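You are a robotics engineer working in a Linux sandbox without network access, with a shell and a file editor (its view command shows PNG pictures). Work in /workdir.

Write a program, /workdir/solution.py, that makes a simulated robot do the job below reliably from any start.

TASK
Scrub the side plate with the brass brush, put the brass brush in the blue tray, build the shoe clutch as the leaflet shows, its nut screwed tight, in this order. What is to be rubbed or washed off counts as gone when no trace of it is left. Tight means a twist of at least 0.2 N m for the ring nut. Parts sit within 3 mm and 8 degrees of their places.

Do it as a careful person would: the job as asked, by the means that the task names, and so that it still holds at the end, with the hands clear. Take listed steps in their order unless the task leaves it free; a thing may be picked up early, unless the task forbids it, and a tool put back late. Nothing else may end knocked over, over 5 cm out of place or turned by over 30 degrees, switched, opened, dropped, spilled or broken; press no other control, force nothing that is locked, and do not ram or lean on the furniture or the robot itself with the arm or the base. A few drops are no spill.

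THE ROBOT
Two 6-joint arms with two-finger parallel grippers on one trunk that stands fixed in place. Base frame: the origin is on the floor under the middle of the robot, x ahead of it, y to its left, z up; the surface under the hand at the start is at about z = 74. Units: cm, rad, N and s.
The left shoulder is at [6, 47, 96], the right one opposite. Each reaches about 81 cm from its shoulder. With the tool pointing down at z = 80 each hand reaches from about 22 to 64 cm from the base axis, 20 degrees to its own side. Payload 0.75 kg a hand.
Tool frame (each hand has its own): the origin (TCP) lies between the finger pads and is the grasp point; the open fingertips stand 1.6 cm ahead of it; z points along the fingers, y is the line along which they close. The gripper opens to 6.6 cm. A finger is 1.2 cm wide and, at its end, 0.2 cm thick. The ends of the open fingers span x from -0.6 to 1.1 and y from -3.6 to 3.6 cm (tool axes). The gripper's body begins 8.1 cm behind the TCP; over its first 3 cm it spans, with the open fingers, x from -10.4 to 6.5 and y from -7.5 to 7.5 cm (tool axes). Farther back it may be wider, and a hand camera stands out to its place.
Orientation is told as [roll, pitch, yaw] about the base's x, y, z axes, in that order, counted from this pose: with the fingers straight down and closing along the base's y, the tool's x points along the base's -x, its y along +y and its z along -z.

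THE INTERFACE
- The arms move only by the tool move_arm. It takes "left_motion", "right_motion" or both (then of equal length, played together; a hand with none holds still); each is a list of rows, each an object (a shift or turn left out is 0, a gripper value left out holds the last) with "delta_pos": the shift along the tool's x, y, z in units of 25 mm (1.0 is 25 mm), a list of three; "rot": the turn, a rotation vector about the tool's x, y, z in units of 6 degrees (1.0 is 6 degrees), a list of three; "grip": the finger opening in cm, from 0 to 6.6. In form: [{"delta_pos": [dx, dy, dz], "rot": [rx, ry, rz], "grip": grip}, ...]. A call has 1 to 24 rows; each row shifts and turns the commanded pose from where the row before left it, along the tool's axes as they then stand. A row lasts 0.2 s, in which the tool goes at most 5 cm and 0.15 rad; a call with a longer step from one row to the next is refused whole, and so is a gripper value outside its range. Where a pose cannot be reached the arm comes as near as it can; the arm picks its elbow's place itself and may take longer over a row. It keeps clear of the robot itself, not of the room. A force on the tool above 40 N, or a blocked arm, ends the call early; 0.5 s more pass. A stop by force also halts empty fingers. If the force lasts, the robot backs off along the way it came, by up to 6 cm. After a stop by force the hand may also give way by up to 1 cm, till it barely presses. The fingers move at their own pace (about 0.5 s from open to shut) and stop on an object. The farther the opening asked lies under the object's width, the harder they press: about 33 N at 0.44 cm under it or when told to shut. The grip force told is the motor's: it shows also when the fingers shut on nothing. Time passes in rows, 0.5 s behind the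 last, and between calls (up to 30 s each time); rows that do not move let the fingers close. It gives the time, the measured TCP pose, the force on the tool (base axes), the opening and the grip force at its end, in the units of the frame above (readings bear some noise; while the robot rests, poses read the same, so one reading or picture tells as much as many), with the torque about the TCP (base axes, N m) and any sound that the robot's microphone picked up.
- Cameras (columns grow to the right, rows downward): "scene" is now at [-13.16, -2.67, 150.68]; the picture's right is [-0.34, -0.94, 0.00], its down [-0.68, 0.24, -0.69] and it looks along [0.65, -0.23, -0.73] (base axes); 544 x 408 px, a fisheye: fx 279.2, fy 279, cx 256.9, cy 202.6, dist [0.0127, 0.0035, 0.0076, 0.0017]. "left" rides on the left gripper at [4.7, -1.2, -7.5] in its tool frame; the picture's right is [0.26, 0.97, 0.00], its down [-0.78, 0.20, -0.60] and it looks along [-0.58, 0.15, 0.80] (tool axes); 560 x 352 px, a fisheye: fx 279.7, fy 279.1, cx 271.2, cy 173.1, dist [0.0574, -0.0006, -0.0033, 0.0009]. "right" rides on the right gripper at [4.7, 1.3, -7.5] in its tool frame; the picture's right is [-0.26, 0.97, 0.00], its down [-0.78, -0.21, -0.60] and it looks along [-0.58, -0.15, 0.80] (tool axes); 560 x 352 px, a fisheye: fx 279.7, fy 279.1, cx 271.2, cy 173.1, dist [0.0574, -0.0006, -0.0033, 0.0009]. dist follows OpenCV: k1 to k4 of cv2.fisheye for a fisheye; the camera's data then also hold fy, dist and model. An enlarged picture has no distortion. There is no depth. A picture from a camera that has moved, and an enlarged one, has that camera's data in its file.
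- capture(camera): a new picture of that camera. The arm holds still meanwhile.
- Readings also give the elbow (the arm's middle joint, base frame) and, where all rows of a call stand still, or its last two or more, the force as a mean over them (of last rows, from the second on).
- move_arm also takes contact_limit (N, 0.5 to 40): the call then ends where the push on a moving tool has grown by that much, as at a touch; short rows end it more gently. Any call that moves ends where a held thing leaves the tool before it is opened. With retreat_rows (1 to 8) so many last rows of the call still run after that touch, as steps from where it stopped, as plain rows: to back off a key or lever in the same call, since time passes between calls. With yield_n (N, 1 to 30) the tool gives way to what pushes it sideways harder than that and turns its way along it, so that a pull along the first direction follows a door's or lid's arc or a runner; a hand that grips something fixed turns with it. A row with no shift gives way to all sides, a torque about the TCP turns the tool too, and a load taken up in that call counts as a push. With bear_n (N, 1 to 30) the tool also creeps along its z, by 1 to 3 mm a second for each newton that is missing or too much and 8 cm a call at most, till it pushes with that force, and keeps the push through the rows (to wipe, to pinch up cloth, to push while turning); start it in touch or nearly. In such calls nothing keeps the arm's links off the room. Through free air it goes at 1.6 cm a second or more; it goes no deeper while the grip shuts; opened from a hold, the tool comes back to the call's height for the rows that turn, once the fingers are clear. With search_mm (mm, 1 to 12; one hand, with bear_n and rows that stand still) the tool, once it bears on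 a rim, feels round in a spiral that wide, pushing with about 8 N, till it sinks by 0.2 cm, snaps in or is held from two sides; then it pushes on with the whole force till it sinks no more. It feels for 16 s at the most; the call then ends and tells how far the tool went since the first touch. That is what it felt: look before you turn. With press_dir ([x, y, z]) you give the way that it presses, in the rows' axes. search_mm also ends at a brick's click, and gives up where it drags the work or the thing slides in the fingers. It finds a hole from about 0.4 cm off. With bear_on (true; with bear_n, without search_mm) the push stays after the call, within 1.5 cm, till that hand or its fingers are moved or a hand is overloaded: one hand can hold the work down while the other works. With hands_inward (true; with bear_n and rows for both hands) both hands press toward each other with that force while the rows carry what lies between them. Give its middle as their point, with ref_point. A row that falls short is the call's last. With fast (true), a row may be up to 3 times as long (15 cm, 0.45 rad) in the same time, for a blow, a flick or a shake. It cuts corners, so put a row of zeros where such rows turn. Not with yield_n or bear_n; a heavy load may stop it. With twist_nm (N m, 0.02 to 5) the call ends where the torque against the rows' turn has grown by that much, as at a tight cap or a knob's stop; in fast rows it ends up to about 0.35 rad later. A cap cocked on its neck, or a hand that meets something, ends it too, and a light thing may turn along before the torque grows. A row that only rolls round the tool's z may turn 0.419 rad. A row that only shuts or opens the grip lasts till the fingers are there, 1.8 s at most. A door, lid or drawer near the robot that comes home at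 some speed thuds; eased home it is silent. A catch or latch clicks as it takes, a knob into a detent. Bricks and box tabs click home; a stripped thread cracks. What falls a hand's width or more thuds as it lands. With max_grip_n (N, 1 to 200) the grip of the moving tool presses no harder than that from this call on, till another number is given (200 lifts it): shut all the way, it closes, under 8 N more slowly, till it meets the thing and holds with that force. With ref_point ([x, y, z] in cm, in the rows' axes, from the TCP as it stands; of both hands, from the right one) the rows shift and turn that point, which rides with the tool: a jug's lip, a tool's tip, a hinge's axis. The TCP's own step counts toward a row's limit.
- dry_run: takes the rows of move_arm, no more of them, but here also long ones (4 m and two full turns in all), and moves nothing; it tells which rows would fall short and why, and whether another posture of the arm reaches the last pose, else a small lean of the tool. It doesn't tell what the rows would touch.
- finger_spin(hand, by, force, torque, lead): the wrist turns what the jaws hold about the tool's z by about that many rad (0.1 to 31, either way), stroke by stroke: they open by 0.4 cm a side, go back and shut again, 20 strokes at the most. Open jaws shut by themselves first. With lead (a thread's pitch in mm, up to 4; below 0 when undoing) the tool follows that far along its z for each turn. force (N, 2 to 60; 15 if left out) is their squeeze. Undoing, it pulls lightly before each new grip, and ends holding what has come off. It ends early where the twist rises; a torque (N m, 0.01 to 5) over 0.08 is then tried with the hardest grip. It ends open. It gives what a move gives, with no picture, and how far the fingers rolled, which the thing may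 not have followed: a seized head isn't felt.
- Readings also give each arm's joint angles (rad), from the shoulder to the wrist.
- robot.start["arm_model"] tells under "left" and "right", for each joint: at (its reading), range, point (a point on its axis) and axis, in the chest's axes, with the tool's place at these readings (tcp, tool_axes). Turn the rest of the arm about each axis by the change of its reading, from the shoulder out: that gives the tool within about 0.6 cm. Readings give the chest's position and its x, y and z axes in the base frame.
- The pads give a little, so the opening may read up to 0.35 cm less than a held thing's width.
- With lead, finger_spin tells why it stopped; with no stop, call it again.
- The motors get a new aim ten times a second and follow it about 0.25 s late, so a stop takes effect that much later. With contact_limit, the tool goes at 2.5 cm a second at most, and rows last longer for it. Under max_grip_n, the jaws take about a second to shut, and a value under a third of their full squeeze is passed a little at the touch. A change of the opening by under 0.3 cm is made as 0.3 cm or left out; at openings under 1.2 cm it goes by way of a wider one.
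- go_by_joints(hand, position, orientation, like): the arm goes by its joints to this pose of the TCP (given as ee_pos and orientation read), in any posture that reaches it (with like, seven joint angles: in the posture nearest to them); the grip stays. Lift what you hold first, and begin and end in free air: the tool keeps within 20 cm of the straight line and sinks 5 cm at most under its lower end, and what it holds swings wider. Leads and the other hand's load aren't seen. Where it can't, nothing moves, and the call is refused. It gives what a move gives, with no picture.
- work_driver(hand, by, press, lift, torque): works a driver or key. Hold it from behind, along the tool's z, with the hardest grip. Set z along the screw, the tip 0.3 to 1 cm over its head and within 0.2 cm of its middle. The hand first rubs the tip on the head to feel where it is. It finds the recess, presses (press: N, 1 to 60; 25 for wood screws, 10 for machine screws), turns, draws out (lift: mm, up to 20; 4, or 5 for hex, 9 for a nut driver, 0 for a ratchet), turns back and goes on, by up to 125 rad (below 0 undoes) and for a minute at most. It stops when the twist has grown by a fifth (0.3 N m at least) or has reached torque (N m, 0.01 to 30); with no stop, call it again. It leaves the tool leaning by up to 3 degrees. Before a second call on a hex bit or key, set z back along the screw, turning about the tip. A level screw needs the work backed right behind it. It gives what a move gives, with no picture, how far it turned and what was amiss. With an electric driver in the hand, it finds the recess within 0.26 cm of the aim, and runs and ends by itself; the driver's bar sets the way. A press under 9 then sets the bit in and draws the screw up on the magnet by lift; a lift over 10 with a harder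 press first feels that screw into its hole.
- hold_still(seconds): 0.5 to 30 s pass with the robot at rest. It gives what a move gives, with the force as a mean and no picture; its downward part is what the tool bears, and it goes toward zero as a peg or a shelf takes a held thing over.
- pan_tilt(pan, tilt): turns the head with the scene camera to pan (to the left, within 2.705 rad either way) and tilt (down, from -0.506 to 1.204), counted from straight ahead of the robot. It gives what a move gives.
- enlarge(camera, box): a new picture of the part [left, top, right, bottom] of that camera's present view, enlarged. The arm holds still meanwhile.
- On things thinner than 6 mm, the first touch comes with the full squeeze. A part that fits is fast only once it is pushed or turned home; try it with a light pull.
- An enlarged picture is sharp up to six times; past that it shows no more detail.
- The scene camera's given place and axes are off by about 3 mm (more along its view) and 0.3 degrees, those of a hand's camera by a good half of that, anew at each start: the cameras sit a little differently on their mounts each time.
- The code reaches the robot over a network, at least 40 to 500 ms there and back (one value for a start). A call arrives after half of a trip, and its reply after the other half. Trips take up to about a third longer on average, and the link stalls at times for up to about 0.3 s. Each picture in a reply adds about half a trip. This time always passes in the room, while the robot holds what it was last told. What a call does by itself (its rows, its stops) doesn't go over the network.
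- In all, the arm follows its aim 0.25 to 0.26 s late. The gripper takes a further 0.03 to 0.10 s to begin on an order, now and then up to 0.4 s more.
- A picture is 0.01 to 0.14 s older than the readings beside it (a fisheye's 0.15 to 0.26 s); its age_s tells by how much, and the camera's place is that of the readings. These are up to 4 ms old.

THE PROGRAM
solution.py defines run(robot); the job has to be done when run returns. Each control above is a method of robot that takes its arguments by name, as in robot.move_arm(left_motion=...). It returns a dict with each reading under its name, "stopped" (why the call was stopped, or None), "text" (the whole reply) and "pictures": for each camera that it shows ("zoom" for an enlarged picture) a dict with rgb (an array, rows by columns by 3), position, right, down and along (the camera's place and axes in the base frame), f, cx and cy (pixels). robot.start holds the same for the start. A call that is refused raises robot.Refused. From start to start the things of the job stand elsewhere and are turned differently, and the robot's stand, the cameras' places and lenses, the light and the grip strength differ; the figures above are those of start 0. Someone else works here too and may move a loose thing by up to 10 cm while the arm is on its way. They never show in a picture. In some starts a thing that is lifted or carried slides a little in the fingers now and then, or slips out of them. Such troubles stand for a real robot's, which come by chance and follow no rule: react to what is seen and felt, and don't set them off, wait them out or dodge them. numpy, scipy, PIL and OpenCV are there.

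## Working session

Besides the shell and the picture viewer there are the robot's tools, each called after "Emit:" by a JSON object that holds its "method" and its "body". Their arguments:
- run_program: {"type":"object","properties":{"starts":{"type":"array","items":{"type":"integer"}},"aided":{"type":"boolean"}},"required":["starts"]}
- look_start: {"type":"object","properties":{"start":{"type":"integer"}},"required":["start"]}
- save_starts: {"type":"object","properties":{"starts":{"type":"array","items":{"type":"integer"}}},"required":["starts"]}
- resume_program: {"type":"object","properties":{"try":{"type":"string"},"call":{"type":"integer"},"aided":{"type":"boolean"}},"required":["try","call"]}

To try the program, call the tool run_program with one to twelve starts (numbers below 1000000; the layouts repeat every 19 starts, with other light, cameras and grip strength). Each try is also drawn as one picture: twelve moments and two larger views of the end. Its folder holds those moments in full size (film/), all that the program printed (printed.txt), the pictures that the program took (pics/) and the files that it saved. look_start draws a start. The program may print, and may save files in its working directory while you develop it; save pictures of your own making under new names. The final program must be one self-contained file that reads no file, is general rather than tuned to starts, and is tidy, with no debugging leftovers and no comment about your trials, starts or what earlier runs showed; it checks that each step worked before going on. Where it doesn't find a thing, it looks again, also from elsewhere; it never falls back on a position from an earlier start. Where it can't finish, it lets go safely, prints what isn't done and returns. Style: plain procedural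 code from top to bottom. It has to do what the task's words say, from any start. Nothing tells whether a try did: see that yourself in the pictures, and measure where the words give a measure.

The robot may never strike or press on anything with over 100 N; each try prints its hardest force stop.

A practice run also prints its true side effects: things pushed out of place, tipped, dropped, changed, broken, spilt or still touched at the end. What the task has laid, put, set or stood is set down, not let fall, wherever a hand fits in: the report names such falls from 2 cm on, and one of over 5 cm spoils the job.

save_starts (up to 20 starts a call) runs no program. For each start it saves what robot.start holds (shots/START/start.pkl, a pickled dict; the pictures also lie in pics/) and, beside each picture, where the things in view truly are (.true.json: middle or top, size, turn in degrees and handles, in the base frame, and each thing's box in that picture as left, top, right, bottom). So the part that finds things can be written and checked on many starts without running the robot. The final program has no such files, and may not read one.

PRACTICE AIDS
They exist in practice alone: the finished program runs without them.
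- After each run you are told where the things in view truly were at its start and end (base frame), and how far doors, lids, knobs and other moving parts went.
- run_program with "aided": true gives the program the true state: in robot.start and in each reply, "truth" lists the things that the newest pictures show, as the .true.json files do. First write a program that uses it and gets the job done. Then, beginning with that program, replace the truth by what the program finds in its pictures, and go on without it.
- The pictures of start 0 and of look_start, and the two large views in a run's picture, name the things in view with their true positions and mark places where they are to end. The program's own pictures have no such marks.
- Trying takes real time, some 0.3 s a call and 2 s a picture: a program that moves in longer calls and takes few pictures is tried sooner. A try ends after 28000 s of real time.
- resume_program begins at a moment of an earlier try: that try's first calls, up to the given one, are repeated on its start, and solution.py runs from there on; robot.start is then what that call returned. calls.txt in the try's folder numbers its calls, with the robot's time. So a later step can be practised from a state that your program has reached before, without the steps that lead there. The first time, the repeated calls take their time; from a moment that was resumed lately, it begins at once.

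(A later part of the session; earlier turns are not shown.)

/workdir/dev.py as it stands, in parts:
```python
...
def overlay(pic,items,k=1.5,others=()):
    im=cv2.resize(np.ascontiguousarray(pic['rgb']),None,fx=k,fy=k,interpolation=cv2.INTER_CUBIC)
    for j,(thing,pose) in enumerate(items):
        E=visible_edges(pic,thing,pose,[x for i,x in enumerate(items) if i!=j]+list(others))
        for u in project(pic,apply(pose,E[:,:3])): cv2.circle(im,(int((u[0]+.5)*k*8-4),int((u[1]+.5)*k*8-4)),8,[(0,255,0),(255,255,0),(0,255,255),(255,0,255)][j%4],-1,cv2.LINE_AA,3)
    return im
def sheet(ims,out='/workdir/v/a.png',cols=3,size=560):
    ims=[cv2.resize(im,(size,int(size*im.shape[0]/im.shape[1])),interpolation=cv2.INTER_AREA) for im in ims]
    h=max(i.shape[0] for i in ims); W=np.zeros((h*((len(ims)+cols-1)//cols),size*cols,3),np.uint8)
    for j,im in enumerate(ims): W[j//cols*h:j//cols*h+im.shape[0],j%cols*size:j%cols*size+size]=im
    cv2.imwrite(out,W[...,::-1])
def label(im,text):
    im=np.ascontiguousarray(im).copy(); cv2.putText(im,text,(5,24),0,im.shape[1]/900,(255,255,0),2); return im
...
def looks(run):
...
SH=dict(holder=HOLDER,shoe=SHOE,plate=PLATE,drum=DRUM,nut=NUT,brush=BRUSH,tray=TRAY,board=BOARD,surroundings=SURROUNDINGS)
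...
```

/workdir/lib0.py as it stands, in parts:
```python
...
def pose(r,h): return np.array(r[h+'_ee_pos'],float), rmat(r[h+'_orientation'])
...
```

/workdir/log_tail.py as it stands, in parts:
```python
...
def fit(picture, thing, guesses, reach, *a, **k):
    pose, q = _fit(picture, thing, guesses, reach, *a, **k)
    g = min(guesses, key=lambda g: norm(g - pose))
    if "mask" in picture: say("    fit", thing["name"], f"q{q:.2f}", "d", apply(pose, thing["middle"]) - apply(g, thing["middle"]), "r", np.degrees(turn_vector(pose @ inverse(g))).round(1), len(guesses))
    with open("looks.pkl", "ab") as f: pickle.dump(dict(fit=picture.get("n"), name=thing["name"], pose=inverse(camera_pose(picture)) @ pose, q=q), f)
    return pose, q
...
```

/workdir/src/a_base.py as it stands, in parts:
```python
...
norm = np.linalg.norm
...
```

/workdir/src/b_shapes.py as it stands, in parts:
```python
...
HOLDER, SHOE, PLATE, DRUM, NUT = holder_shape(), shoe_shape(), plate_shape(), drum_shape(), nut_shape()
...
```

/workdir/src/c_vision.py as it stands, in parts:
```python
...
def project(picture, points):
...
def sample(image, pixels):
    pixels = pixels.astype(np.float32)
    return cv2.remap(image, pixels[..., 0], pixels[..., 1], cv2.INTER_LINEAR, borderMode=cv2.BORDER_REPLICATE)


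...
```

View /workdir/runs/009_start8/film.png

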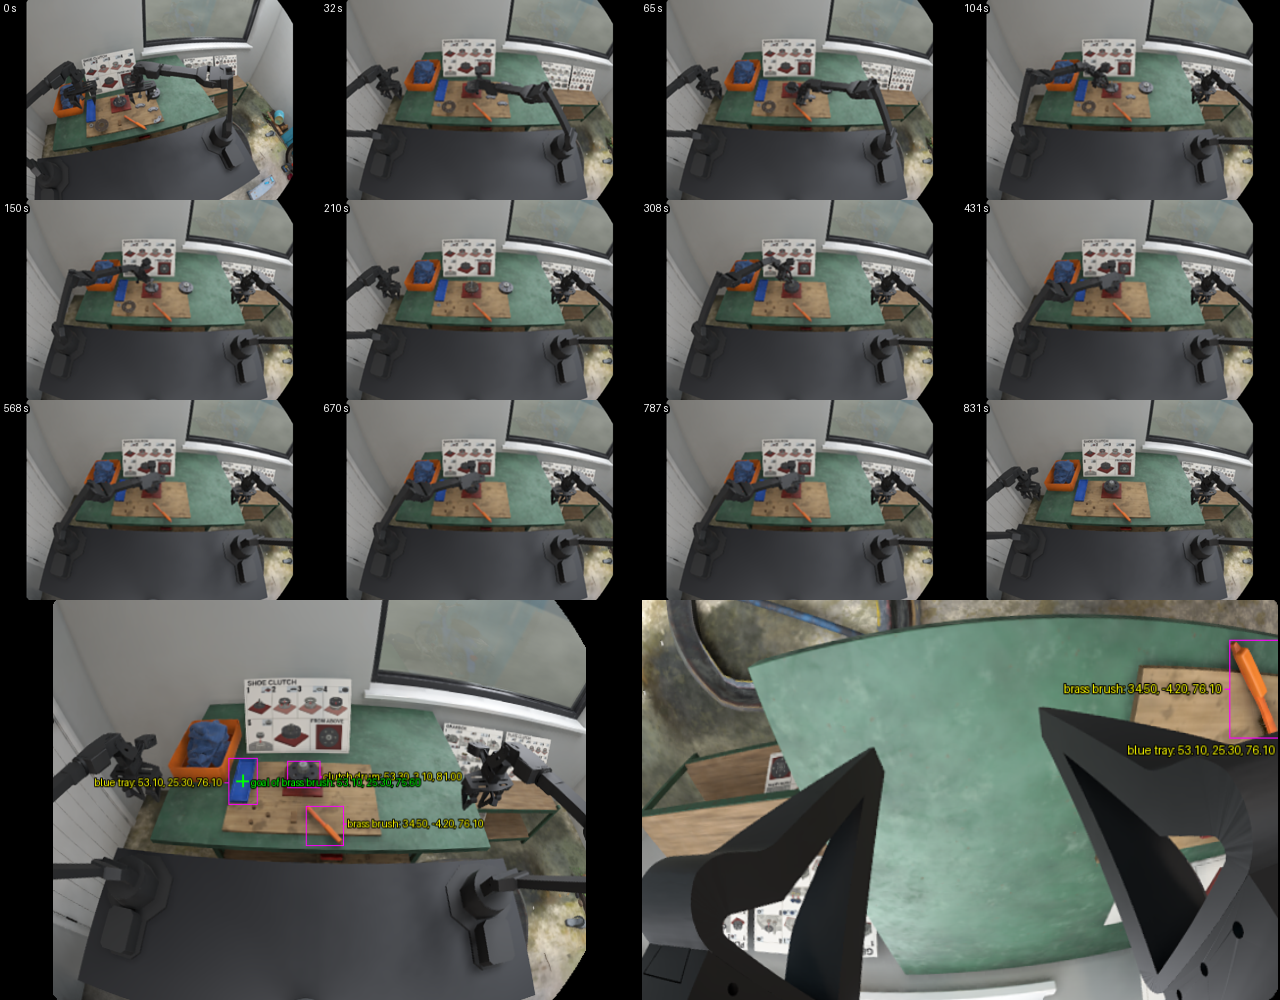

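```bash
cd /workdir && cut -c1-220 runs/009_start3/log.txt | tail -24; echo; cut -c1-400 runs/009_start7/log.txt; echo; tail -22 runs/009_start0/log.txt | cut -c1-220; echo; tail -12 runs/009_start6/log.txt | cut -c1-220; sed -n '395,412p' runs/009_start8/calls.txt
```

```text
[12 7]    -> survey {'board': ([48.0, 8.8, 75.2], 0), 'holder': ([53.5, 8.5, 79.2], 0), 'tray': ([53.4, 30.9, 76.1], 0), 'plate': ([38.1, 23.2, 76.7], 0), 'brush': ([37.3, 6.4, 77.3], 4), 'drum': ([56.8, -17.3, 78.0], 0)
[12 7] ===== scrub_plate
[12 7] plan_move brush 3.0
[12 7]    -> plan_move left merit 1.28 p5>p5 to [35.2  23.15 77.3 ] yaw 0 goal True cpu0.0
[12 7] park right
[12 7] take left brush
[13 13]   move l 14 to [37.07  0.12 82.6 ] by [  9.07 -43.82 -15.69] err [-0.35 -0.09 -1.01] dq -14* 22* -8* 24* 3 -11 F [-10.  15.   2.] w2.81 e0.87 tz0.01 
[14 13]     fit brush q0.58 d [-0.57  0.68  0.32] r [0.7 0.1 1.4] 3
[14 13]     hand l off [ 0.    0.   -0.32] twist [0. 0. 0.] band [ 6. 30. 16.  8. 12.  8.]
[15 14]   move l 1 to [36.82  0.62 80.23] by [ 0.1   0.59 -1.03] err [ 0.17  0.2  -0.02] dq 7* -0* 0* -9* 3 -4* F [ 12. -18.  -5.] w2.81 e0.92 tz-0.06 
[16 14]     fit brush q0.70 d [ 0.02 -0.31  0.24] r [-1.7 -3.   0.8] 1
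[16 14]     hand l off [ 0.    0.   -0.57] twist [0. 0. 0.] band [ 5. 30. 16.  7. 12.  7.]
[17 15]   move l 2 to [37.04  0.23 78.25] by [ 0.05 -0.59 -1.73] err [ 0.    0.04 -0.09] dq 0* 4* -6 -0* 8 4 F [-1.  2.  4.] w2.81 e0.96 tz0.06 
[18 15]     fit brush q0.81 d [ 0.04 -0.74 -0.64] r [ 0.2  6.5 -0.1] 1
[18 15]     hand l off [0.   0.   0.07] twist [0. 0. 0.] band [ 5. 30. 16.  7. 12.  7.]
[19 16]   move l 2 to [37.17 -0.52 78.19] by [ 0.13 -0.79 -0.6 ] err [0.07 0.05 0.1 ] dq 1* -2 0* 1* 1* 8* F [-10.  15.   2.] w2.81 e0.82 tz-0.01 
[20 16]     fit brush q0.57 d [0.06 0.12 0.12] r [-1.7  0.4 -0.5] 1
[20 16]     hand l off [ 0.    0.   -0.04] twist [0. 0. 0.] band [ 5. 30. 16.  7. 12.  7.]
[22 19]   move l 5 to [37.23 -0.49 80.67] by [0.  0.  2.5] err [ 0.02  0.02 -0.23] dq 1 7* -5 -1* 3 1* F [ 0. -2. -7.] w1.22 e0.80 tz0.03 
[23 19]     fit brush q0.69 d [-0.2  -0.06 -0.03] r [ 1.  -0.8 -0.8] 1
[23 19]    -> take w 1.22 of 1.3 in hand d [-0.2   0.01 -0.13] r [ 1.  -0.8 -0.8] cpu0.5
[24 22]   ! move_arm stopped in row 7 (left hand): the held thing left the tool; the commanded pose is now the measured one stopped in row 7 (left hand): the held thing left the tool; the commanded pose is now the measur
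[24 22]   move l 15 to [35.   24.91 82.48] by [-2.25 25.38  2.05] err [  3.9  -15.28  -0.49] dq -205 324 -561* 7* 155* -1309* F [ 1. -1. -0.] w0.00 e1.22 tz0.02 STOP
[24 22] FAILED scrub_plate the left arm was stopped on its way, or lost its load

[1 3]   move l 10 to [28. 44. 98.] by [-5.45 32.78 -4.22] err [-0.06 -0.21  0.08] dq 9 -15* 9 -22* -13* 14 F [ 7. -2.  1.] w6.60 e2.07 tz0.02 
[2 6]   move r 9 to [ 28. -44.  98.] by [ -4.39 -29.9   -3.7 ] err [ 0.15 -0.02  0.08] dq -14* -7* 3 15 -12* -15* F [8. 0. 3.] w6.60 e2.06 tz-0.05 
[4 7] survey
[11 7]    -> survey {'board': ([48.1, -6.9, 75.2], 0), 'holder': ([53.7, -6.9, 79.2], 0), 'tray': ([53.5, 15.3, 76.1], 0), 'plate': ([38.3, 7.7, 76.7], 0), 'brush': ([37.7, -8.9, 77.0], 3), 'drum': ([48.9, -32.5, 78.0], 0), 'shoe 1': ([45.4, -19.9, 76.0], 0), 'shoe 2': ([31.2, -22.9, 75.7], 17), 'shoe 3': ([32.6, -13.6, 76.0], 0), 'nut': ([52.6, 7.3, 75.8], 2)} cpu2.0
[11 7] ===== scrub_plate
[11 7] plan_move brush 3.0
[11 7]    -> plan_move left merit 0.63 p26>p29 to [36.42 26.09 73.56] yaw -180 goal False cpu0.5
[11 7] park right
[11 7] take left brush
[12 17]   move l 15 to [37.45 -4.78 82.78] by [  9.55 -48.57 -15.26] err [-0.37 -0.32 -0.74] dq -12* 22* -22* 22 11 -19 F [-8. 12.  3.] w3.09 e0.98 tz-0.05 
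[13 17]     fit brush q0.28 d [-2.32 -1.82  1.79] r [ 0.6  3.6 -1.9] 3
[13 17] take FAILED the brush is not where it was seen
[13 17] FAILED scrub_plate the brush is not where it was seen

[49 51] ===== fit_shoe
[49 51] plan_move shoe 2 3.0
[49 51]    -> plan_move right merit 0.66 p48>p47 to [42.68 -7.67 75.2 ] yaw 120 goal False cpu0.9
[49 51] park left
[49 51] take right shoe 2
[50 58]   move r 14 to [55.22 -9.33 80.54] by [ 27.42  34.84 -17.79] err [-0.35  0.31 -0.94] dq 8* 19* -7* 1* 1* 6* F [-7. -8.  6.] w4.08 e1.19 tz-0.31 
[51 58]     fit shoe q0.80 d [0.04 0.13 0.14] r [-0.2  0.3  0.3] 3
[51 58]     hand r off [-0.68  0.12 -0.13] twist [ 6.   1.4 -3.3] band [ 6. 31. 15.  7. 12.  8.]
[52 60]   move r 2 to [56.96 -8.91 79.01] by [ 2.09  0.11 -0.45] err [ 0.09 -0.17 -0.09] dq -5* -0 4 -1* -8 -6* F [-9. -9.  4.] w4.08 e1.10 tz-0.09 
[53 60]     fit shoe q0.79 d [-0.01 -0.02 -0.06] r [0.  0.2 0.3] 1
[53 60]     hand r off [-0.68  0.12 -0.07] twist [ 6.   1.4 -3.3] band [ 5. 31. 15.  8. 12.  7.]
[54 61]   move r 2 to [58.55 -8.66 77.54] by [ 1.49  0.42 -1.45] err [-0.07  0.03  0.01] dq 2 -0 1 -5 4 3 F [-10.  -9.   5.] w4.08 e1.01 tz-0.16 
[55 61]     fit shoe q0.80 d [ 0.02 -0.02 -0.06] r [-0.2  0.1 -0.2] 1
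[55 61]     hand r off [-0.68  0.12 -0.01] twist [ 6.   1.4 -3.3] band [ 5. 31. 15.  8. 12.  7.]
[57 64]   move r 5 to [58.55 -8.63 80.12] by [0.  0.  2.5] err [-0.17 -0.23 -0.63] dq 1 8* 3* -2 6* 6 F [ 13.  12. -11.] w2.55 e1.02 tz0.22 
[58 64]     fit shoe q0.82 d [-0.06 -0.01  0.01] r [-0.1  0.3 -2.8] 1
[58 64]    -> take w 2.55 of 2.6 in hand d [-0.02 -0.03  0.1 ] r [-0.1  0.3 -2.8] cpu0.3
[58 64] put_down right
[59 66]   ! move_arm stopped in row 5 (right hand): the held thing left the tool; the commanded pose is now the measured one stopped in row 5 (right hand): the held thing left the tool; the commanded pose is now the meas
[59 66]   move r 20 to [39.06 -8.49 80.05] by [-19.32   0.37   0.56] err [19.37 -0.47  7.74] dq 119 159* -575 -2012 -27* 2935 F [-10. -10.   3.] w0.00 e1.01 tz0.15 STOP
[59 66] put_down FAILED the right arm was stopped on its way, or lost its load
[59 66] FAILED fit_shoe the right arm was stopped on its way, or lost its load

[113 120] plan_move shoe 3 3.0
[113 120]    -> plan_move left merit 0.35 p54>p54 to [58.35 -6.93 79.1 ] yaw -0 goal True cpu0.9
[113 120] park right
[114 125]   move r 17 to [ 28. -44.  98.] by [-14.11 -30.53  16.98] err [-0.11 -0.06  0.13] dq -11* -15 7* 11 -5 -14 F [10.  1.  0.] w3.88 e2.04 tz0.03 
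[114 125] take left shoe 3
[115 130]   move l 20 to [ 37.7  -10.75  80.04] by [  9.71 -54.64 -18.21] err [-0.17 -0.14 -0.66] dq -6* 19* -13* 8 8 -0* F [-5. 13.  6.] w4.20 e0.99 tz0.31 
[116 130]     fit shoe q0.42 d [0.42 0.42 2.  ] r [-4.   4.7 -1. ] 3
[116 130]     hand l off [ 0.    0.   -2.34] twist [0. 0. 0.] band [ 6. 30. 16.  8. 12.  8.]
[117 132]   move l 2 to [ 38.92 -10.52  78.76] by [1.39 0.37 1.72] err [ 0.23  0.3  -0.34] dq 4* 5* 1* 0* 5 4* F [  6. -16.  -9.] w4.20 e1.04 tz0.20 
[118 132]     fit shoe q0.23 d [ 0.09  0.23 -0.18] r [0.1 0.8 0.4] 1
[118 132] take FAILED the shoe 3 is not where it was seen
[118 132] FAILED fit_shoe the shoe 3 is not where it was seen
395 529.0 s move_arm
396 529.1 s enlarge
397 530.2 s move_arm
398 533.9 s move_arm
399 534.0 s enlarge
400 535.3 s move_arm
401 539.7 s move_arm
402 539.9 s enlarge
403 541.1 s move_arm
404 544.8 s move_arm
405 544.9 s enlarge
406 546.1 s move_arm
407 551.8 s move_arm
408 551.9 s enlarge
409 553.2 s move_arm
410 556.9 s move_arm
411 557.1 s enlarge
412 558.8 s move_arm
```

```bash
cd /workdir && cat show.py; cat dev.py | head -70; cat ed.py; cat fake.py
```

```text
from dev import *
a=sys.argv; ns=[int(x) for x in a[2].split(',')]
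show(a[1],ns,int(a[3]) if len(a)>3 else 3,int(a[4]) if len(a)>4 else 500,len(a)<=5)
import glob,pickle,sys,time
for f in sorted(glob.glob('/workdir/src/[a-y]_*.py')): exec(compile(open(f).read(),f,'exec'))
def overlay(pic,items,k=1.5,others=()):
    im=cv2.resize(np.ascontiguousarray(pic['rgb']),None,fx=k,fy=k,interpolation=cv2.INTER_CUBIC)
    for j,(thing,pose) in enumerate(items):
        E=visible_edges(pic,thing,pose,[x for i,x in enumerate(items) if i!=j]+list(others))
        for u in project(pic,apply(pose,E[:,:3])): cv2.circle(im,(int((u[0]+.5)*k*8-4),int((u[1]+.5)*k*8-4)),8,[(0,255,0),(255,255,0),(0,255,255),(255,0,255)][j%4],-1,cv2.LINE_AA,3)
    return im
def sheet(ims,out='/workdir/v/a.png',cols=3,size=560):
    ims=[cv2.resize(im,(size,int(size*im.shape[0]/im.shape[1])),interpolation=cv2.INTER_AREA) for im in ims]
    h=max(i.shape[0] for i in ims); W=np.zeros((h*((len(ims)+cols-1)//cols),size*cols,3),np.uint8)
    for j,im in enumerate(ims): W[j//cols*h:j//cols*h+im.shape[0],j%cols*size:j%cols*size+size]=im
    cv2.imwrite(out,W[...,::-1])
def label(im,text):
    im=np.ascontiguousarray(im).copy(); cv2.putText(im,text,(5,24),0,im.shape[1]/900,(255,255,0),2); return im
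def rpose(r,h): return frame(r[h+'_ee_pos'],Rotation.from_euler('xyz',r[h+'_orientation']).as_matrix()@TOOL_DOWN)
np.set_printoptions(precision=2,suppress=True,linewidth=160)
def looks(run):
    L={}; f=open(f'/workdir/runs/{run}/looks.pkl','rb')
    while True:
        try: r=pickle.load(f)
        except EOFError: break
        if 'pic' in r:
            r['pic']['rgb']=cv2.imdecode(r['pic']['jpg'],1); r['fits']=[]; L[r['n']]=r
        elif r['fit'] in L: L[r['fit']]['fits'].append((r['name'],camera_pose(L[r['fit']]['pic'])@r['pose'],r['q']))
    return L
SH=dict(holder=HOLDER,shoe=SHOE,plate=PLATE,drum=DRUM,nut=NUT,brush=BRUSH,tray=TRAY,board=BOARD,surroundings=SURROUNDINGS)
def show(run,ns,cols=3,size=560,fits=True):
    L=looks(run); ims=[]
    for n in ns:
        r=L[n]; best={}
        for nm,p,q in r['fits']:
            if q>=best.get(nm,(0,0))[1]: best[nm]=(p,q)
        ims.append(label(overlay(r['pic'],[(SH[nm],p) for nm,(p,q) in best.items()] if fits else []),f"{n} "+" ".join(f"{nm} {q:.2f}" for nm,(p,q) in best.items())))
    sheet(ims,cols=cols,size=size)
def sub(f,a,b,n=1):
    f=f if '/' in f else '/workdir/src/'+f
    s=open(f).read(); assert a in s,(f,a); open(f,'w').write(s.replace(a,b,n))
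def cut(f,first,nxt,new):
    f='/workdir/src/'+f; s=open(f).read(); a=s.index(first); b=s.index(nxt,a+1) if nxt else len(s); open(f,'w').write(s[:a]+new+s[b:])
"""Offline stand-in: ideal kinematics, blank pictures, fits return their guess."""
import sys,os,pickle,glob,time,numpy as np
from scipy.spatial.transform import Rotation
os.makedirs('/tmp/fake',exist_ok=True); os.chdir('/tmp/fake')
for f in ('looks.pkl',):
    if os.path.exists(f): os.remove(f)
i=int(sys.argv[1]); G={}
exec(compile(open('/workdir/solution.py').read(),'solution.py','exec'),G)
g=type('g',(),{'__getattr__':lambda s,k:G[k]})()
start=pickle.load(open(f'/workdir/shots/{i}/start.pkl','rb'))
pics=[e.get('pic',e) for e in pickle.load(open(sorted(glob.glob(f'/workdir/runs/00[67]_start{i%19}/log.pkl'))[-1],'rb'))]
class R:
    class Refused(Exception): pass
    def __init__(s):
        s.start=start; s.t=0; s.calls=0; s.pics=0
        s.T={h:g.frame(start[h+'_ee_pos'],Rotation.from_euler('xyz',start[h+'_orientation']).as_matrix()@g.TOOL_DOWN) for h in g.HANDS}; s.w={h:6.6 for h in g.HANDS}
    def reply(s,text='',**k):
        s.calls+=1; s.t+=.3; r=dict(t=s.t,stopped=None,text=text,**k)
        for h,T in s.T.items():
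            q=g.joints_for(h,T)+np.array([1.5,10,-1,-1,6,5])*0e-3; T=g.pose_for(h,q)
            r.update({h+'_ee_pos':T[:3,3].tolist(),h+'_orientation':Rotation.from_matrix(T[:3,:3]@g.TOOL_DOWN).as_euler('xyz').tolist(),h+'_grip_width':s.w[h],h+'_contact_force':[0,0,0],h+'_torque':[0,0,0],h+'_grip_force':0})
        return r
    def move_arm(s,**k):
        text=''; n=0
        for h in g.HANDS:
            rows=k.get(h+'_motion',[]); assert len(rows)<=24; n=max(n,len(rows))
            for row in rows:
                d=np.array(row.get('delta_pos',[0,0,0]))*2.5; w=np.array(row.get('rot',[0,0,0]))*np.radians(6); m=3 if k.get('fast') else 1
                assert np.linalg.norm(d)<=5*m and np.linalg.norm(w)<=.15*m,(d,w)
                s.T[h]=s.T[h]@g.frame(d,g.turn(w)); q=g.joints_for(h,s.T[h])
                if (q<g.JOINT_LOW-.2).any() or (q>g.JOINT_HIGH+.1).any() or q[2]<.01: text='out of reach'; print('REACH',h,q.round(2))
                if 'grip' in row:
                    s.w[h]=row['grip']
                    if row['grip']==0:
                        tip=g.apply(s.T[h],g.TIP); n_=min((x for x in g.world if x in g.LOOSE),key=lambda x:g.gap_to([g.world[x]],tip[None])[0])
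                        s.w[h]=dict(shoe=2.35,plate=2.8,drum=3.8,nut=2.6,brush=1.3)[g.world[n_][0]['name']]
        s.t+=.2*n+.5; return s.reply(text)
    def pan_tilt(s,**k): return s.reply()
    def hold_still(s,seconds): s.t+=seconds; return s.reply()
    def capture(s,camera): s.pics+=1; return s.reply(pictures={camera:pics[0] if camera=='scene' else start['pictures'][camera]})
    def enlarge(s,camera,box): s.pics+=1; return s.reply(pictures={'zoom':dict(pics[1],f=400.,rgb=pics[1]['rgb'].copy())})
real=G['survey']; done=[]
def survey(robot):
    if done: r.pics+=5; return
    done.append(1); z=G['zoom']
    G['zoom']=lambda robot,camera,lens,point,radius: pics[1] if radius>40 else min(pics[1:],key=lambda p:np.abs(g.project(p,point)-272).max() if p is not pics[1] else 272-radius*p['f']/100*.8)
    real(robot); G['zoom']=z
    G['fit']=lambda picture,thing,guesses,*a,**k:(guesses[len(guesses)//2],.8)
    G['refine']=lambda picture,thing,pose,*a,**k:(pose,.8)
G['survey']=survey
if len(sys.argv)>2: exec(sys.argv[2],G)
r=R(); t0=time.time(); G['run'](r); print('sim',round(r.t),'calls',r.calls,'pics',r.pics,'cpu',round(time.time()-t0),'real min',round((2.3*(r.t+time.time()-t0)+.3*r.calls+2*r.pics)/60))
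```

```bash
cd /workdir && python3 - <<'E'
from dev import *
ims=[]
for run,ns in (('009_start7',[13]),('009_start6',[116,118]),('009_start3',[18,20,23])):
    L=looks(run)
    for n in ns:
        r=L[n]; best={}
        for nm,p,q in r['fits']:
            if q>=best.get(nm,(0,0))[1]: best[nm]=(p,q)
        ims.append(label(overlay(r['pic'],[(SH[nm],p) for nm,(p,q) in best.items()]),f"{run} {n}"))
sheet(ims,cols=3,size=520)
E
sed -n '98,114p' runs/009_start6/log.txt | cut -c1-250
```

```text
[63 63]   move r 3 to [ 49.79 -29.05  81.42] by [-0.   -0.01  4.  ] err [-0.08 -0.08  0.12] dq -2 -5* 4 2* 2* -5* F [ 1. -0. -8.] w3.90 e1.33 tz0.00 
[63 63] plan_move shoe 2 3.0
[63 63]    -> plan_move right merit 1.29 p40>p40 to [58.32 -6.95 79.1 ] yaw -120 goal True cpu0.1
[63 63] park left
[63 63] take right shoe 2
[65 71]   move r 32 to [ 47.32 -25.92  81.01] by [-2.39  3.21 -0.53] err [0.25 0.03 0.13] dq -4* -1* -6* 2 -3* -8 F [2. 2. 4.] w4.20 e1.41 tz-0.21 
[66 71]     fit shoe q0.92 d [-0.61  0.16  0.44] r [-1.4  3.1 -0.3] 3
[66 71]     hand r off [-0.45  0.45  0.32] twist [-1.  -0.1 -1.1] band [ 5. 33. 13.  6.  8.  6.]
[67 72]   move r 2 to [ 48.22 -27.82  79.29] by [ 0.64 -1.93 -2.11] err [-0.04 -0.16 -0.1 ] dq -1* 1 5* -6* -2 9* F [-8. -7.  4.] w4.20 e1.40 tz-0.04 
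[68 72]     fit shoe q0.93 d [ 0.1   0.13 -0.05] r [ 0.2  0.1 -0. ] 1
[68 72]     hand r off [-0.45  0.45  0.37] twist [-1.  -0.1 -1.1] band [ 5. 33. 15.  8.  8.  8.]
[69 74]   move r 2 to [ 49.04 -28.9   77.6 ] by [ 0.86 -0.93 -1.64] err [ 0.06 -0.02  0.09] dq -1 -1 -2 1* 2 -2* F [-9. -7.  4.] w4.20 e1.39 tz-0.23 
[70 74]     fit shoe q0.91 d [0.11 0.   0.04] r [ 0.1 -0.2 -0.1] 1
[70 74]     hand r off [-0.45  0.45  0.34] twist [-1.  -0.1 -1.1] band [ 5. 33. 15.  8.  8.  8.]
[72 77]   move r 5 to [ 49.15 -28.85  80.18] by [0.  0.  2.5] err [-0.1  -0.03  0.  ] dq 0 -3* 6* 1* -3* -0* F [ 11.   8. -10.] w2.55 e1.40 tz0.19 
[73 77]     fit shoe q0.90 d [-0.05  0.06 -0.07] r [-2.1 -0.4  3. ] 1
[73 77]    -> take w 2.55 of 2.6 in hand d [-0.01  0.04 -0.02] r [-2.1 -0.4  3. ] cpu0.4
```

View /workdir/v/a.png

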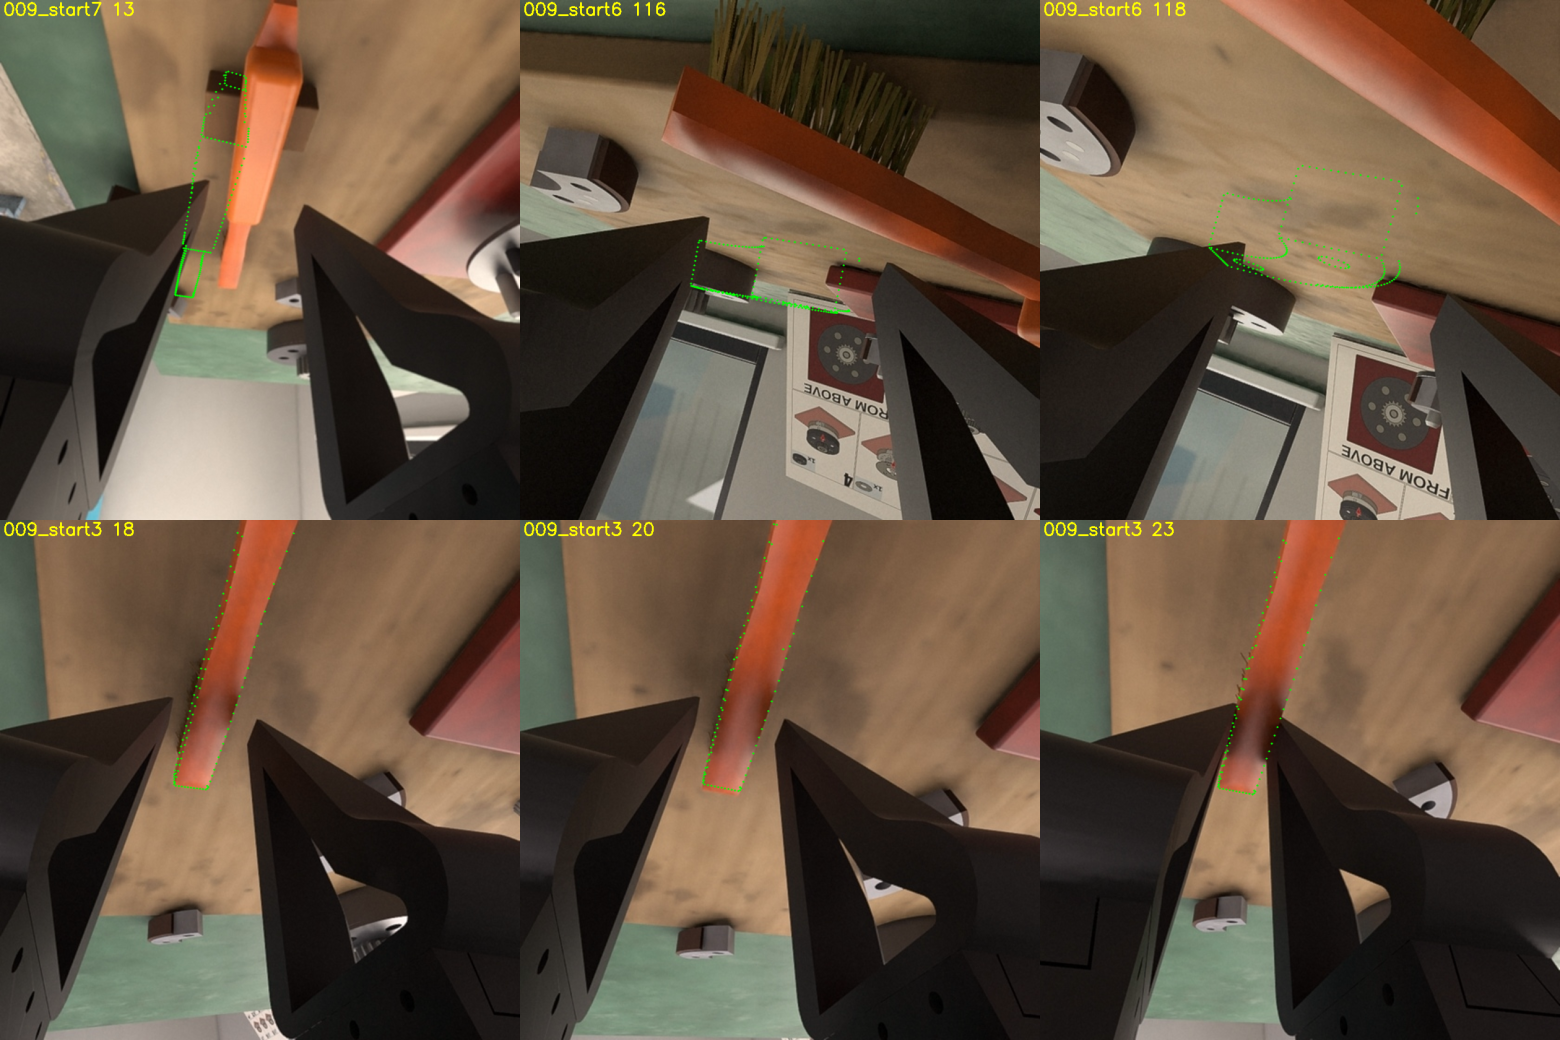

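```bash
cd /workdir && awk -F'[][ ]' '$2>=98 && $2<=113' runs/009_start6/log.txt | cut -c1-230 | grep -v "hand r off"; echo; grep -E "bristles|move l 24|fit brush|fit plate" runs/009_start10/log.txt | cut -c1-170 | tail -50
```

```text
[98 100]    -> survey {'board': ([52.8, -6.9, 75.2], 0), 'holder': ([58.4, -6.9, 79.2], 0), 'tray': ([58.3, 15.3, 76.1], 0), 'plate': ([42.9, 7.7, 76.7], 0), 'brush': ([39.8, -6.1, 77.2], 5), 'drum': ([60.9, -27.9, 78.0], 0), 'sho
[98 100] OK clear_view
[98 100] ===== fit_shoe
[98 100] plan_move shoe 3 3.0
[98 100]    -> plan_move right merit 0.10 p5>p5 to [ 39.7  -15.92  75.2 ] yaw -0 goal False cpu0.8
[98 100] park left
[98 100] take right shoe 3
[99 107]   move r 12 to [ 40.94 -25.69  81.99] by [ 13.15  18.31 -16.31] err [-0.12  0.01 -0.53] dq 5* 15* -4* -7 1* 6 F [-10.  -5.   3.] w4.10 e1.56 tz0.07 
[100 107]     fit shoe q0.91 d [-0.21  1.02  0.4 ] r [2.6 0.1 0.9] 3
[101 108]   move r 2 to [ 40.55 -24.84  79.7 ] by [-0.27  0.85 -1.35] err [0.07 0.03 0.  ] dq 2* 3 -6* -6 5 1 F [1. 2. 4.] w4.10 e1.58 tz0.05 
[102 108]     fit shoe q0.94 d [ 0.03 -0.05 -0.04] r [-0.1  0.  -0. ] 1
[103 109]   move r 2 to [ 40.4  -24.79  77.51] by [-0.21  0.02 -2.24] err [-0.03  0.11  0.05] dq 1* 1 -3 4 4 -2 F [3. 1. 4.] w4.10 e1.59 tz0.07 
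[104 109]     fit shoe q0.87 d [ 0.02 -0.11 -0.02] r [-0.1  0.  -0.1] 1
[106 112]   move r 5 to [ 40.38 -24.69  79.97] by [0.  0.  2.5] err [-0.07  0.05  0.05] dq 0 -2* 1* 4* 1* -3* F [ 1. -0. -9.] w2.48 e1.59 tz-0.04 
[107 112]     fit shoe q0.91 d [-0.01  0.06 -0.22] r [-4.5 -0.   2.7] 1
[107 112]    -> take w 2.48 of 2.6 in hand d [ 0.22  0.07 -0.14] r [-4.5 -0.   2.7] cpu0.3
[107 112] put_down right
[108 115]   move r 7 to [ 42.28 -13.35  79.86] by [ 1.97 11.28 -0.16] err [ 0.07 -0.16 -0.22] dq -2 4* 0 -5 -1 3* F [-12.  -9.   1.] w2.48 e1.20 tz-0.07 
[109 115]     fit shoe q0.82 d [ 0.    0.   -0.01] r [ 0.2 -0.  -0.1] 1
[110 116]   move r 1 to [ 42.28 -13.34  78.55] by [-0.06  0.17 -1.09] err [0.06 0.07 0.14] dq -0 -2 -2 1* 1* 1 F [-9. -8.  2.] w2.48 e1.20 tz0.02 
[111 117]   move r 4 to [ 42.28 -13.34  77.05] by [-0.06 -0.07 -1.64] err [-0.08  0.03  0.38] dq 2 -11 7* -3* -1 -5 F [-4. -4. 10.] w2.48 e1.21 tz-0.06 
[111 117] let_go right
[113 120]   move r 3 to [ 42.08 -13.39  80.97] by [0.04 0.05 4.  ] err [ 0.03 -0.08  0.05] dq -2 2* -5* 0 9* 0* F [ 0.  0. -8.] w3.88 e1.19 tz-0.06 
[113 120] plan_move shoe 3 3.0
[113 120]    -> plan_move left merit 0.35 p54>p54 to [58.35 -6.93 79.1 ] yaw -0 goal True cpu0.9
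[113 120] park right

[39 61] bristles [-2.01 -0.02  0.19 -5.51 -0.06  0.13]
[42 66]     fit brush q0.59 d [ 0.34 -0.08 -0.23] r [ 1.  -1.4  0. ] 1
[42 66]     fit brush q0.62 d [-0.07 -0.12 -0.5 ] r [ 0.8  0.8 -0.2] 27
[42 66]     fit plate q0.75 d [ 0.03 -0.17 -0.09] r [0.2 0.2 1.5] 1
[45 74]   move l 24 to [38.79 12.94 79.04] by [ 0.13 -0.   -0.56] err [-0.41 -0.37  0.55] dq -11* -16 8* -2* -1* -9* F [-11.   8.   7.] w1.26 e1.38 tz0.13 
[46 74]     fit brush q0.70 d [-0.   -0.01 -0.28] r [-0.4  0.1  0.4] 1
[46 74]     fit plate q0.73 d [ 0.04  0.06 -0.01] r [-0.2  0.8 -0.5] 1
[46 74] bristles [-1.7  -2.07  0.86 -3.45 -5.1   0.87]
[49 79]     fit brush q0.58 d [0.36 0.03 0.05] r [-0.2 -0.2  0.3] 1
[49 79]     fit brush q0.64 d [ 0.16 -0.09  0.1 ] r [-0.4  2.2 -1. ] 27
[49 79]     fit plate q0.78 d [ 0.03  0.04 -0.29] r [-2.3 -1.  -0.1] 1
[52 88]   move l 24 to [42.25 15.31 79.14] by [-0.07  0.13 -0.7 ] err [ 0.28 -0.17  0.41] dq 2* -5 -6 -3 0 -7 F [10. -8. -4.] w1.22 e1.65 tz-0.07 
[53 88]     fit brush q0.67 d [ 0.12  0.04 -0.16] r [-0.   1.7 -0.1] 1
[53 88]     fit plate q0.67 d [ 0.21  0.19 -0.17] r [ 0.1 -0.5  0.1] 1
[53 88] bristles [ 0.92 -2.12  0.57  2.69 -5.14  0.48]
[56 93]     fit brush q0.73 d [ 0.03 -0.   -0.11] r [-0.1  0.1  0.3] 1
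[56 93]     fit plate q0.68 d [ 0.06  0.34 -0.14] r [ 0.1 -0.4  1.4] 1
[59 101]   move l 24 to [42.22 19.48 79.15] by [-0.18  0.15 -0.56] err [ 0.18 -0.36  0.52] dq -4 -7* -8 -0 5 -3 F [ 9. -9. -3.] w1.22 e1.64 tz0.16 
[60 101]     fit brush q0.74 d [-0.05  0.07 -0.11] r [-0.8  1.   1. ] 1
[60 101]     fit plate q0.69 d [ 0.01  0.09 -0.  ] r [ 1.1 -0.8 -0.1] 1
[60 101] bristles [ 2.16 -0.44  0.56  5.66 -0.48  0.44]
[63 106]     fit brush q0.70 d [-0.03 -0.01 -0.02] r [ 0.1  0.5 -0.2] 1
[63 106]     fit plate q0.76 d [-0.44 -0.27  0.19] r [-0.  -0.3 -1.7] 1
[66 115]   move l 24 to [38.37 21.42 79.16] by [-0.3  -0.25 -0.39] err [0.62 0.14 0.37] dq 12 -6* -7 5* -2 10* F [ 9. -9. -2.] w1.22 e1.49 tz0.01 
[67 115]     fit brush q0.72 d [-0.06  0.05 -0.19] r [-0.3  1.6  0.7] 1
[67 115]     fit plate q0.80 d [0.08 0.02 0.01] r [0.1 0.  0.3] 1
[67 115] bristles [1.6  1.7  0.51 3.4  4.7  0.39]
[72 121]     fit brush q0.68 d [-0.02 -0.01 -0.02] r [-0.1  0.3 -0.2] 1
[72 121]     fit plate q0.76 d [-0.14 -0.05  0.01] r [ 0.4 -0.2  0. ] 3
[74 123]     fit brush q0.70 d [-0.01 -0.    0.  ] r [-0.2  0.   0. ] 1
[74 123]     fit plate q0.79 d [0.05 0.08 0.01] r [-0.4  0.1 -0.2] 1
[77 131]   move l 24 to [38.37 21.4  79.14] by [-0.07  0.01 -0.37] err [ 0.42 -0.23  0.32] dq 5* -1* -16 -4* 5 5 F [  9. -10.  -3.] w1.22 e1.47 tz0.04 
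[78 131]     fit brush q0.69 d [-0.06  0.04 -0.21] r [-0.3  1.6  0.7] 1
[78 131]     fit plate q0.80 d [ 0.07 -0.06 -0.03] r [0.2 0.2 0.1] 1
[78 131] bristles [1.28 1.54 0.51 3.06 4.55 0.37]
[81 136]     fit brush q0.71 d [ 0.03 -0.08  0.19] r [ 0.4 -1.7 -0.9] 1
[81 136]     fit plate q0.77 d [ 0.43  0.32 -0.21] r [-0.4 -0.2  0.7] 1
[84 145]   move l 24 to [42.13 19.47 79.11] by [-0.21  0.3  -0.37] err [ 0.08 -0.42  0.37] dq -3 -8* -2* -4* -9 11* F [ 7. -9. -3.] w1.22 e1.68 tz0.14 
[85 145]     fit brush q0.73 d [-0.04  0.06 -0.3 ] r [-0.6  2.5  0.9] 1
[85 145]     fit plate q0.81 d [0.03 0.01 0.01] r [0.1 0.1 1. ] 1
[85 145] bristles [ 1.89 -0.36  0.5   5.38 -0.52  0.35]
[88 150]     fit brush q0.68 d [-0.06 -0.02 -0.03] r [ 0.1  0.4 -0.2] 1
[88 150]     fit plate q0.79 d [-0.02 -0.35  0.03] r [-0.3  1.6 -1.6] 1
[91 158]   move l 24 to [42.39 15.24 79.09] by [-0.49  0.27 -0.36] err [ 0.35 -0.33  0.35] dq -2 -1* -7* 4 -11 -3 F [ 9. -8. -5.] w1.22 e1.75 tz-0.09 
[92 158]     fit brush q0.59 d [-0.04  0.03 -0.31] r [-0.6  2.4  0.7] 1
[92 158]     fit brush q0.59 d [-0.04  0.03 -0.31] r [-0.6  2.4  0.7] 27
[92 158]     fit plate q0.79 d [ 0.01 -0.12  0.06] r [0.3 1.1 0.2] 1
[92 158] bristles [ 1.26 -2.15  0.45  2.97 -5.21  0.45]
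[95 163]     fit brush q0.70 d [-0.08 -0.03 -0.13] r [-0.4  1.3  0.1] 1
[95 163]     fit plate q0.18 d [-0.12 -0.33  0.63] r [-0.4 -0.2 -1.4] 1
```

```bash
cd /workdir && python3 - <<'E'
from dev import *
ims=[]
for run in ('009_start10','009_start5'):
    L=looks(run)
    sc=[n for n,r in L.items() if r['camera']=='scene' and n>15]
    print(run,sc,list(L)[-3:])
    for n in sc+list(L)[-2:]:
        r=L[n]; best={}
        for nm,p,q in r['fits']:
            if q>=best.get(nm,(0,0))[1]: best[nm]=(p,q)
        ims.append(label(overlay(r['pic'],[(SH[nm],p) for nm,(p,q) in best.items()]),f"{run} {n}"))
sheet(ims,cols=4,size=400)
E
grep -E "bristles|move l 24" runs/009_start5/log.txt | sed -e 's/dq [^F]*//' | cut -c1-170
```

```text
009_start10 [70] [88, 92, 95]
009_start5 [86, 130] [138, 141, 145]
[48 56]   move l 24 to [29.83 14.18 78.89] by [-0.23  0.15 -0.84] err [0.96 0.43 0.78] F [-3. 11. 14.] w1.24 e1.55 tz-0.03 
[49 56] bristles [ 0.6   1.46  0.25 -1.44  4.3   0.25]
[54 64]   move l 24 to [29.7  10.5  78.62] by [-0.27  0.46 -1.02] err [ 0.73 -0.81  0.79] F [-5.  8. -1.] w1.24 e1.40 tz-0.08 STOP
[55 64] bristles [-1.59 -1.09  0.3  -5.09 -1.21  0.35]
[61 76]   move l 24 to [32.91  8.88 78.09] by [ 0.04  0.26 -1.06] err [-0.43 -0.48  0.95] F [-10.   9.  12.] w1.24 e1.37 tz0.03 
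[62 76] bristles [-1.57 -1.89  0.35 -3.33 -4.91  0.45]
[68 88]   move l 24 to [36.15 10.37 78.22] by [-0.22  0.19 -0.49] err [ 0.13 -0.16  0.51] F [  8. -11.  -2.] w1.24 e1.49 tz-0.11 
[69 88] bristles [ 0.39 -1.63  0.06  2.07 -4.67  0.43]
[75 101]   move l 24 to [36.66 14.47 77.75] by [-0.52 -0.06 -0.88] err [ 0.4  -0.31  0.86] F [ 8. -9.  2.] w1.20 e1.57 tz-0.07 
[76 101] bristles [ 1.99 -0.67  0.34  5.48 -0.72  0.6 ]
[82 113]   move l 24 to [32.99 16.5  77.68] by [-0.33  0.27 -0.84] err [ 0.71 -0.45  0.84] F [ 8. -9.  3.] w1.12 e1.69 tz0.09 
[83 113] bristles [1.37 0.56 0.26 3.05 3.63 0.41]
[93 128]   move l 24 to [33.01 16.45 77.62] by [-0.21  0.23 -0.88] err [ 0.74 -0.58  0.91] F [ 9. -7.  3.] w1.12 e1.67 tz0.08 
[94 128] bristles [1.31 0.41 0.25 3.06 3.45 0.27]
[100 141]   move l 24 to [36.58 14.39 77.53] by [-0.41  0.31 -1.06] err [ 0.72 -0.78  1.06] F [ 8. -9.  2.] w1.08 e1.57 tz-0.07 
[101 141] bristles [ 1.92 -1.12  0.36  5.42 -1.11  0.47]
[107 153]   move l 24 to [36.15 10.4  77.73] by [-0.34  0.29 -1.02] err [ 0.01 -0.64  0.65] F [  6. -10.  -1.] w1.08 e1.58 tz-0.08 
[108 153] bristles [ 0.37 -2.36  0.26  2.03 -5.42 -0.1 ]
[113 162]   move l 24 to [32.86  8.81 77.73] by [-0.21  0.23 -0.8 ] err [-0.03 -0.73  0.8 ] F [ 0. -1.  3.] w1.08 e1.58 tz0.03 STOP
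[114 162] bristles [-1.38 -1.84  0.23 -3.27 -4.78  0.18]
[119 170]   move l 24 to [29.78 10.59 77.69] by [-0.11  0.21 -0.87] err [ 0.96 -1.28  0.89] F [  9. -10.  -0.] w1.08 e1.43 tz-0.21 STOP
[120 170] bristles [-1.5  -1.59  0.21 -5.   -1.64  0.22]
[126 183]   move l 24 to [29.81 14.21 77.67] by [-0.21 -0.22 -0.86] err [0.68 0.2  0.87] F [-6. 13. 17.] w1.08 e1.37 tz-0.05 
[127 183] bristles [-0.06  1.35  0.21 -2.15  4.16  0.21]
[137 198]   move l 24 to [29.81 14.21 77.66] by [-0.12  0.05 -0.88] err [0.75 0.49 0.92] F [-7. 14. 18.] w1.08 e1.38 tz-0.09 
[138 198] bristles [ 0.22  1.61  0.2  -1.9   4.4   0.22]
[144 210]   move l 24 to [29.7  10.54 77.65] by [-0.04  0.31 -0.95] err [-0.43 -0.45  0.58] F [-9.  9. 10.] w1.08 e1.52 tz0.23 
```

View /workdir/v/a.png

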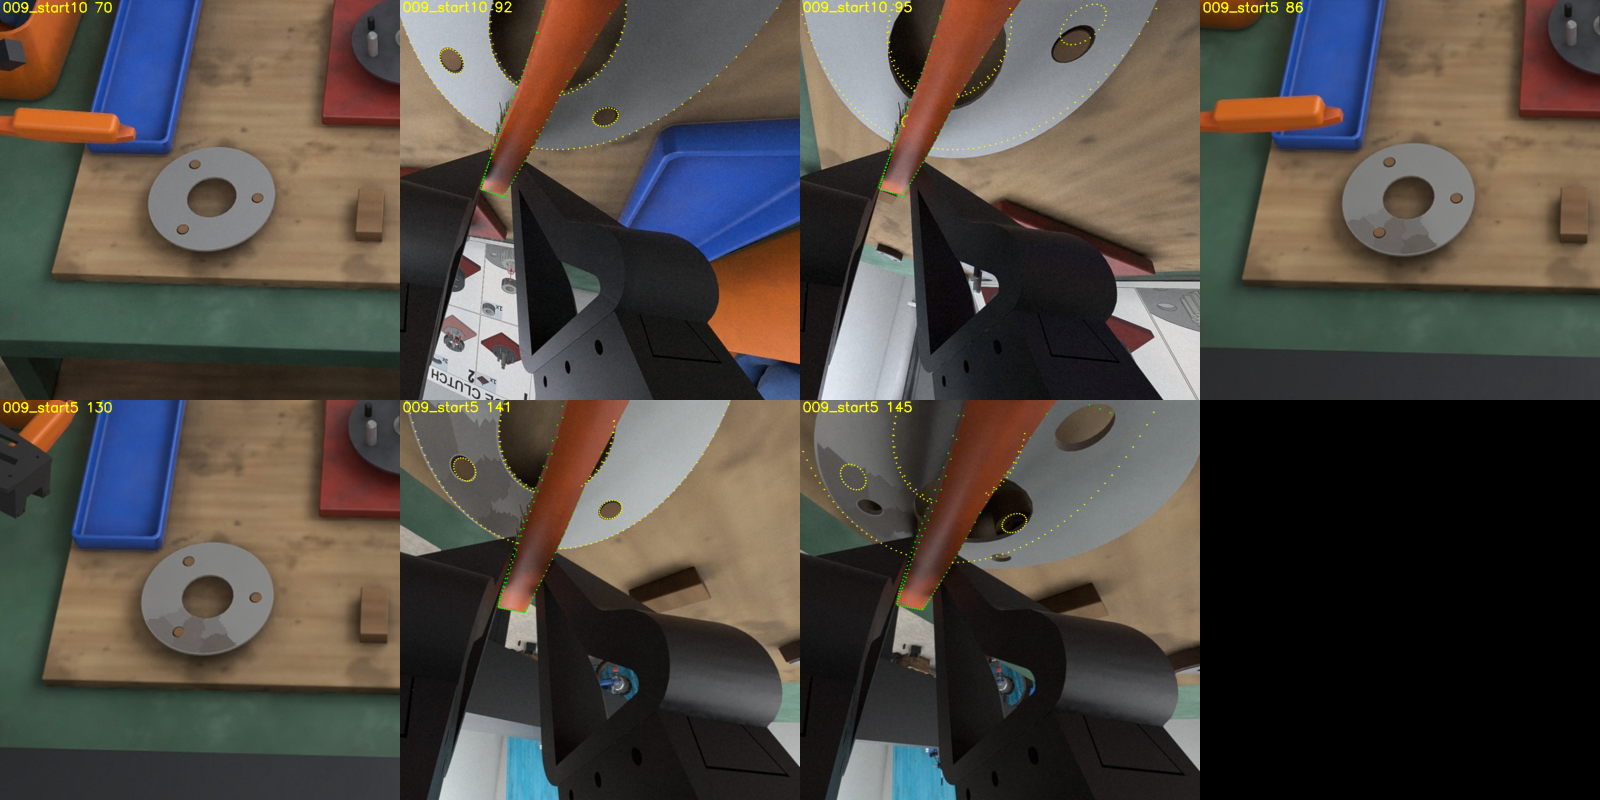

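```bash
cd /workdir && python3 - <<'E'
from dev import *
ims=[]
def top(pic,pose,n=200):
    g=np.dstack(np.meshgrid(np.linspace(5,-5,n),np.linspace(5,-5,n),[0.2],indexing='ij'))
    pts=g+pose[:3,3]
    return sample(pic['rgb'].astype(np.float32),project(pic,pts)),np.hypot(g[...,0],g[...,1])
rows=[[],[],[]]
for run,n in (('009_start10',None),('009_start10',70),('009_start5',None),('009_start5',86),('009_start5',130)):
    L=looks(run)
    if n is None: n=[k for k,r in L.items() if any(f[0]=='plate' for f in r['fits'])][0]; pose=L[[k for k in L if k>15][0]]['state']['world']['plate'][1]
    else: pose=L[n]['state']['world']['plate'][1]
    pic=L[n]['pic']; pose,q=fit(pic,PLATE,[pose],1.0); print(run,n,q,pic['f']/norm(pose[:3,3]-pic['position']))
    im,r=top(pic,pose); m=(r>2)&(r<4.7)
    lg=np.log(cv2.GaussianBlur(im,(0,0),2)+2); c=100*(lg[...,0]-lg[...,2]); b=100*lg.mean(2)
    print('  chroma pct',np.percentile(c[m],[5,25,50,75,90]).round(1),'bright',np.percentile(b[m],[5,25,50,75,95]).round(1))
    rows[0].append(im.astype(np.uint8)); 
    rows[1].append(np.dstack([np.clip((c-np.percentile(c[m],10)+3)*20,0,255)*m]*3).astype(np.uint8))
    rows[2].append(np.dstack([np.clip((b-np.percentile(b[m],75))*12+190,0,255)*m]*3).astype(np.uint8))
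sheet(sum(rows,[]),cols=5,size=300)
E
```

```text
009_start10 8 0.6539768288946848 17.350621237172703
  chroma pct [17.2 19.7 21.1 22.9 23.8] bright [428.7 431.  432.6 434.6 445.3]
009_start10 70 0.8143012120791165 17.545686115577098
  chroma pct [-2.7 -2.2 -2.1 -1.5  0.6] bright [482.  488.2 490.1 492.3 493.9]
009_start5 9 0.6340869662709074 18.19432763094452
  chroma pct [20.  23.8 24.7 25.3 26.3] bright [423.6 425.8 427.3 429.2 440.2]
009_start5 86 0.8129929062014459 18.413607324858955
  chroma pct [0.4 0.8 1.1 6.2 9.7] bright [454.3 473.  485.5 489.1 490.9]
009_start5 130 0.824286117460074 18.401848539474003
  chroma pct [0.5 0.8 1.7 5.6 9.8] bright [454.1 474.7 485.5 489.  490.8]
```

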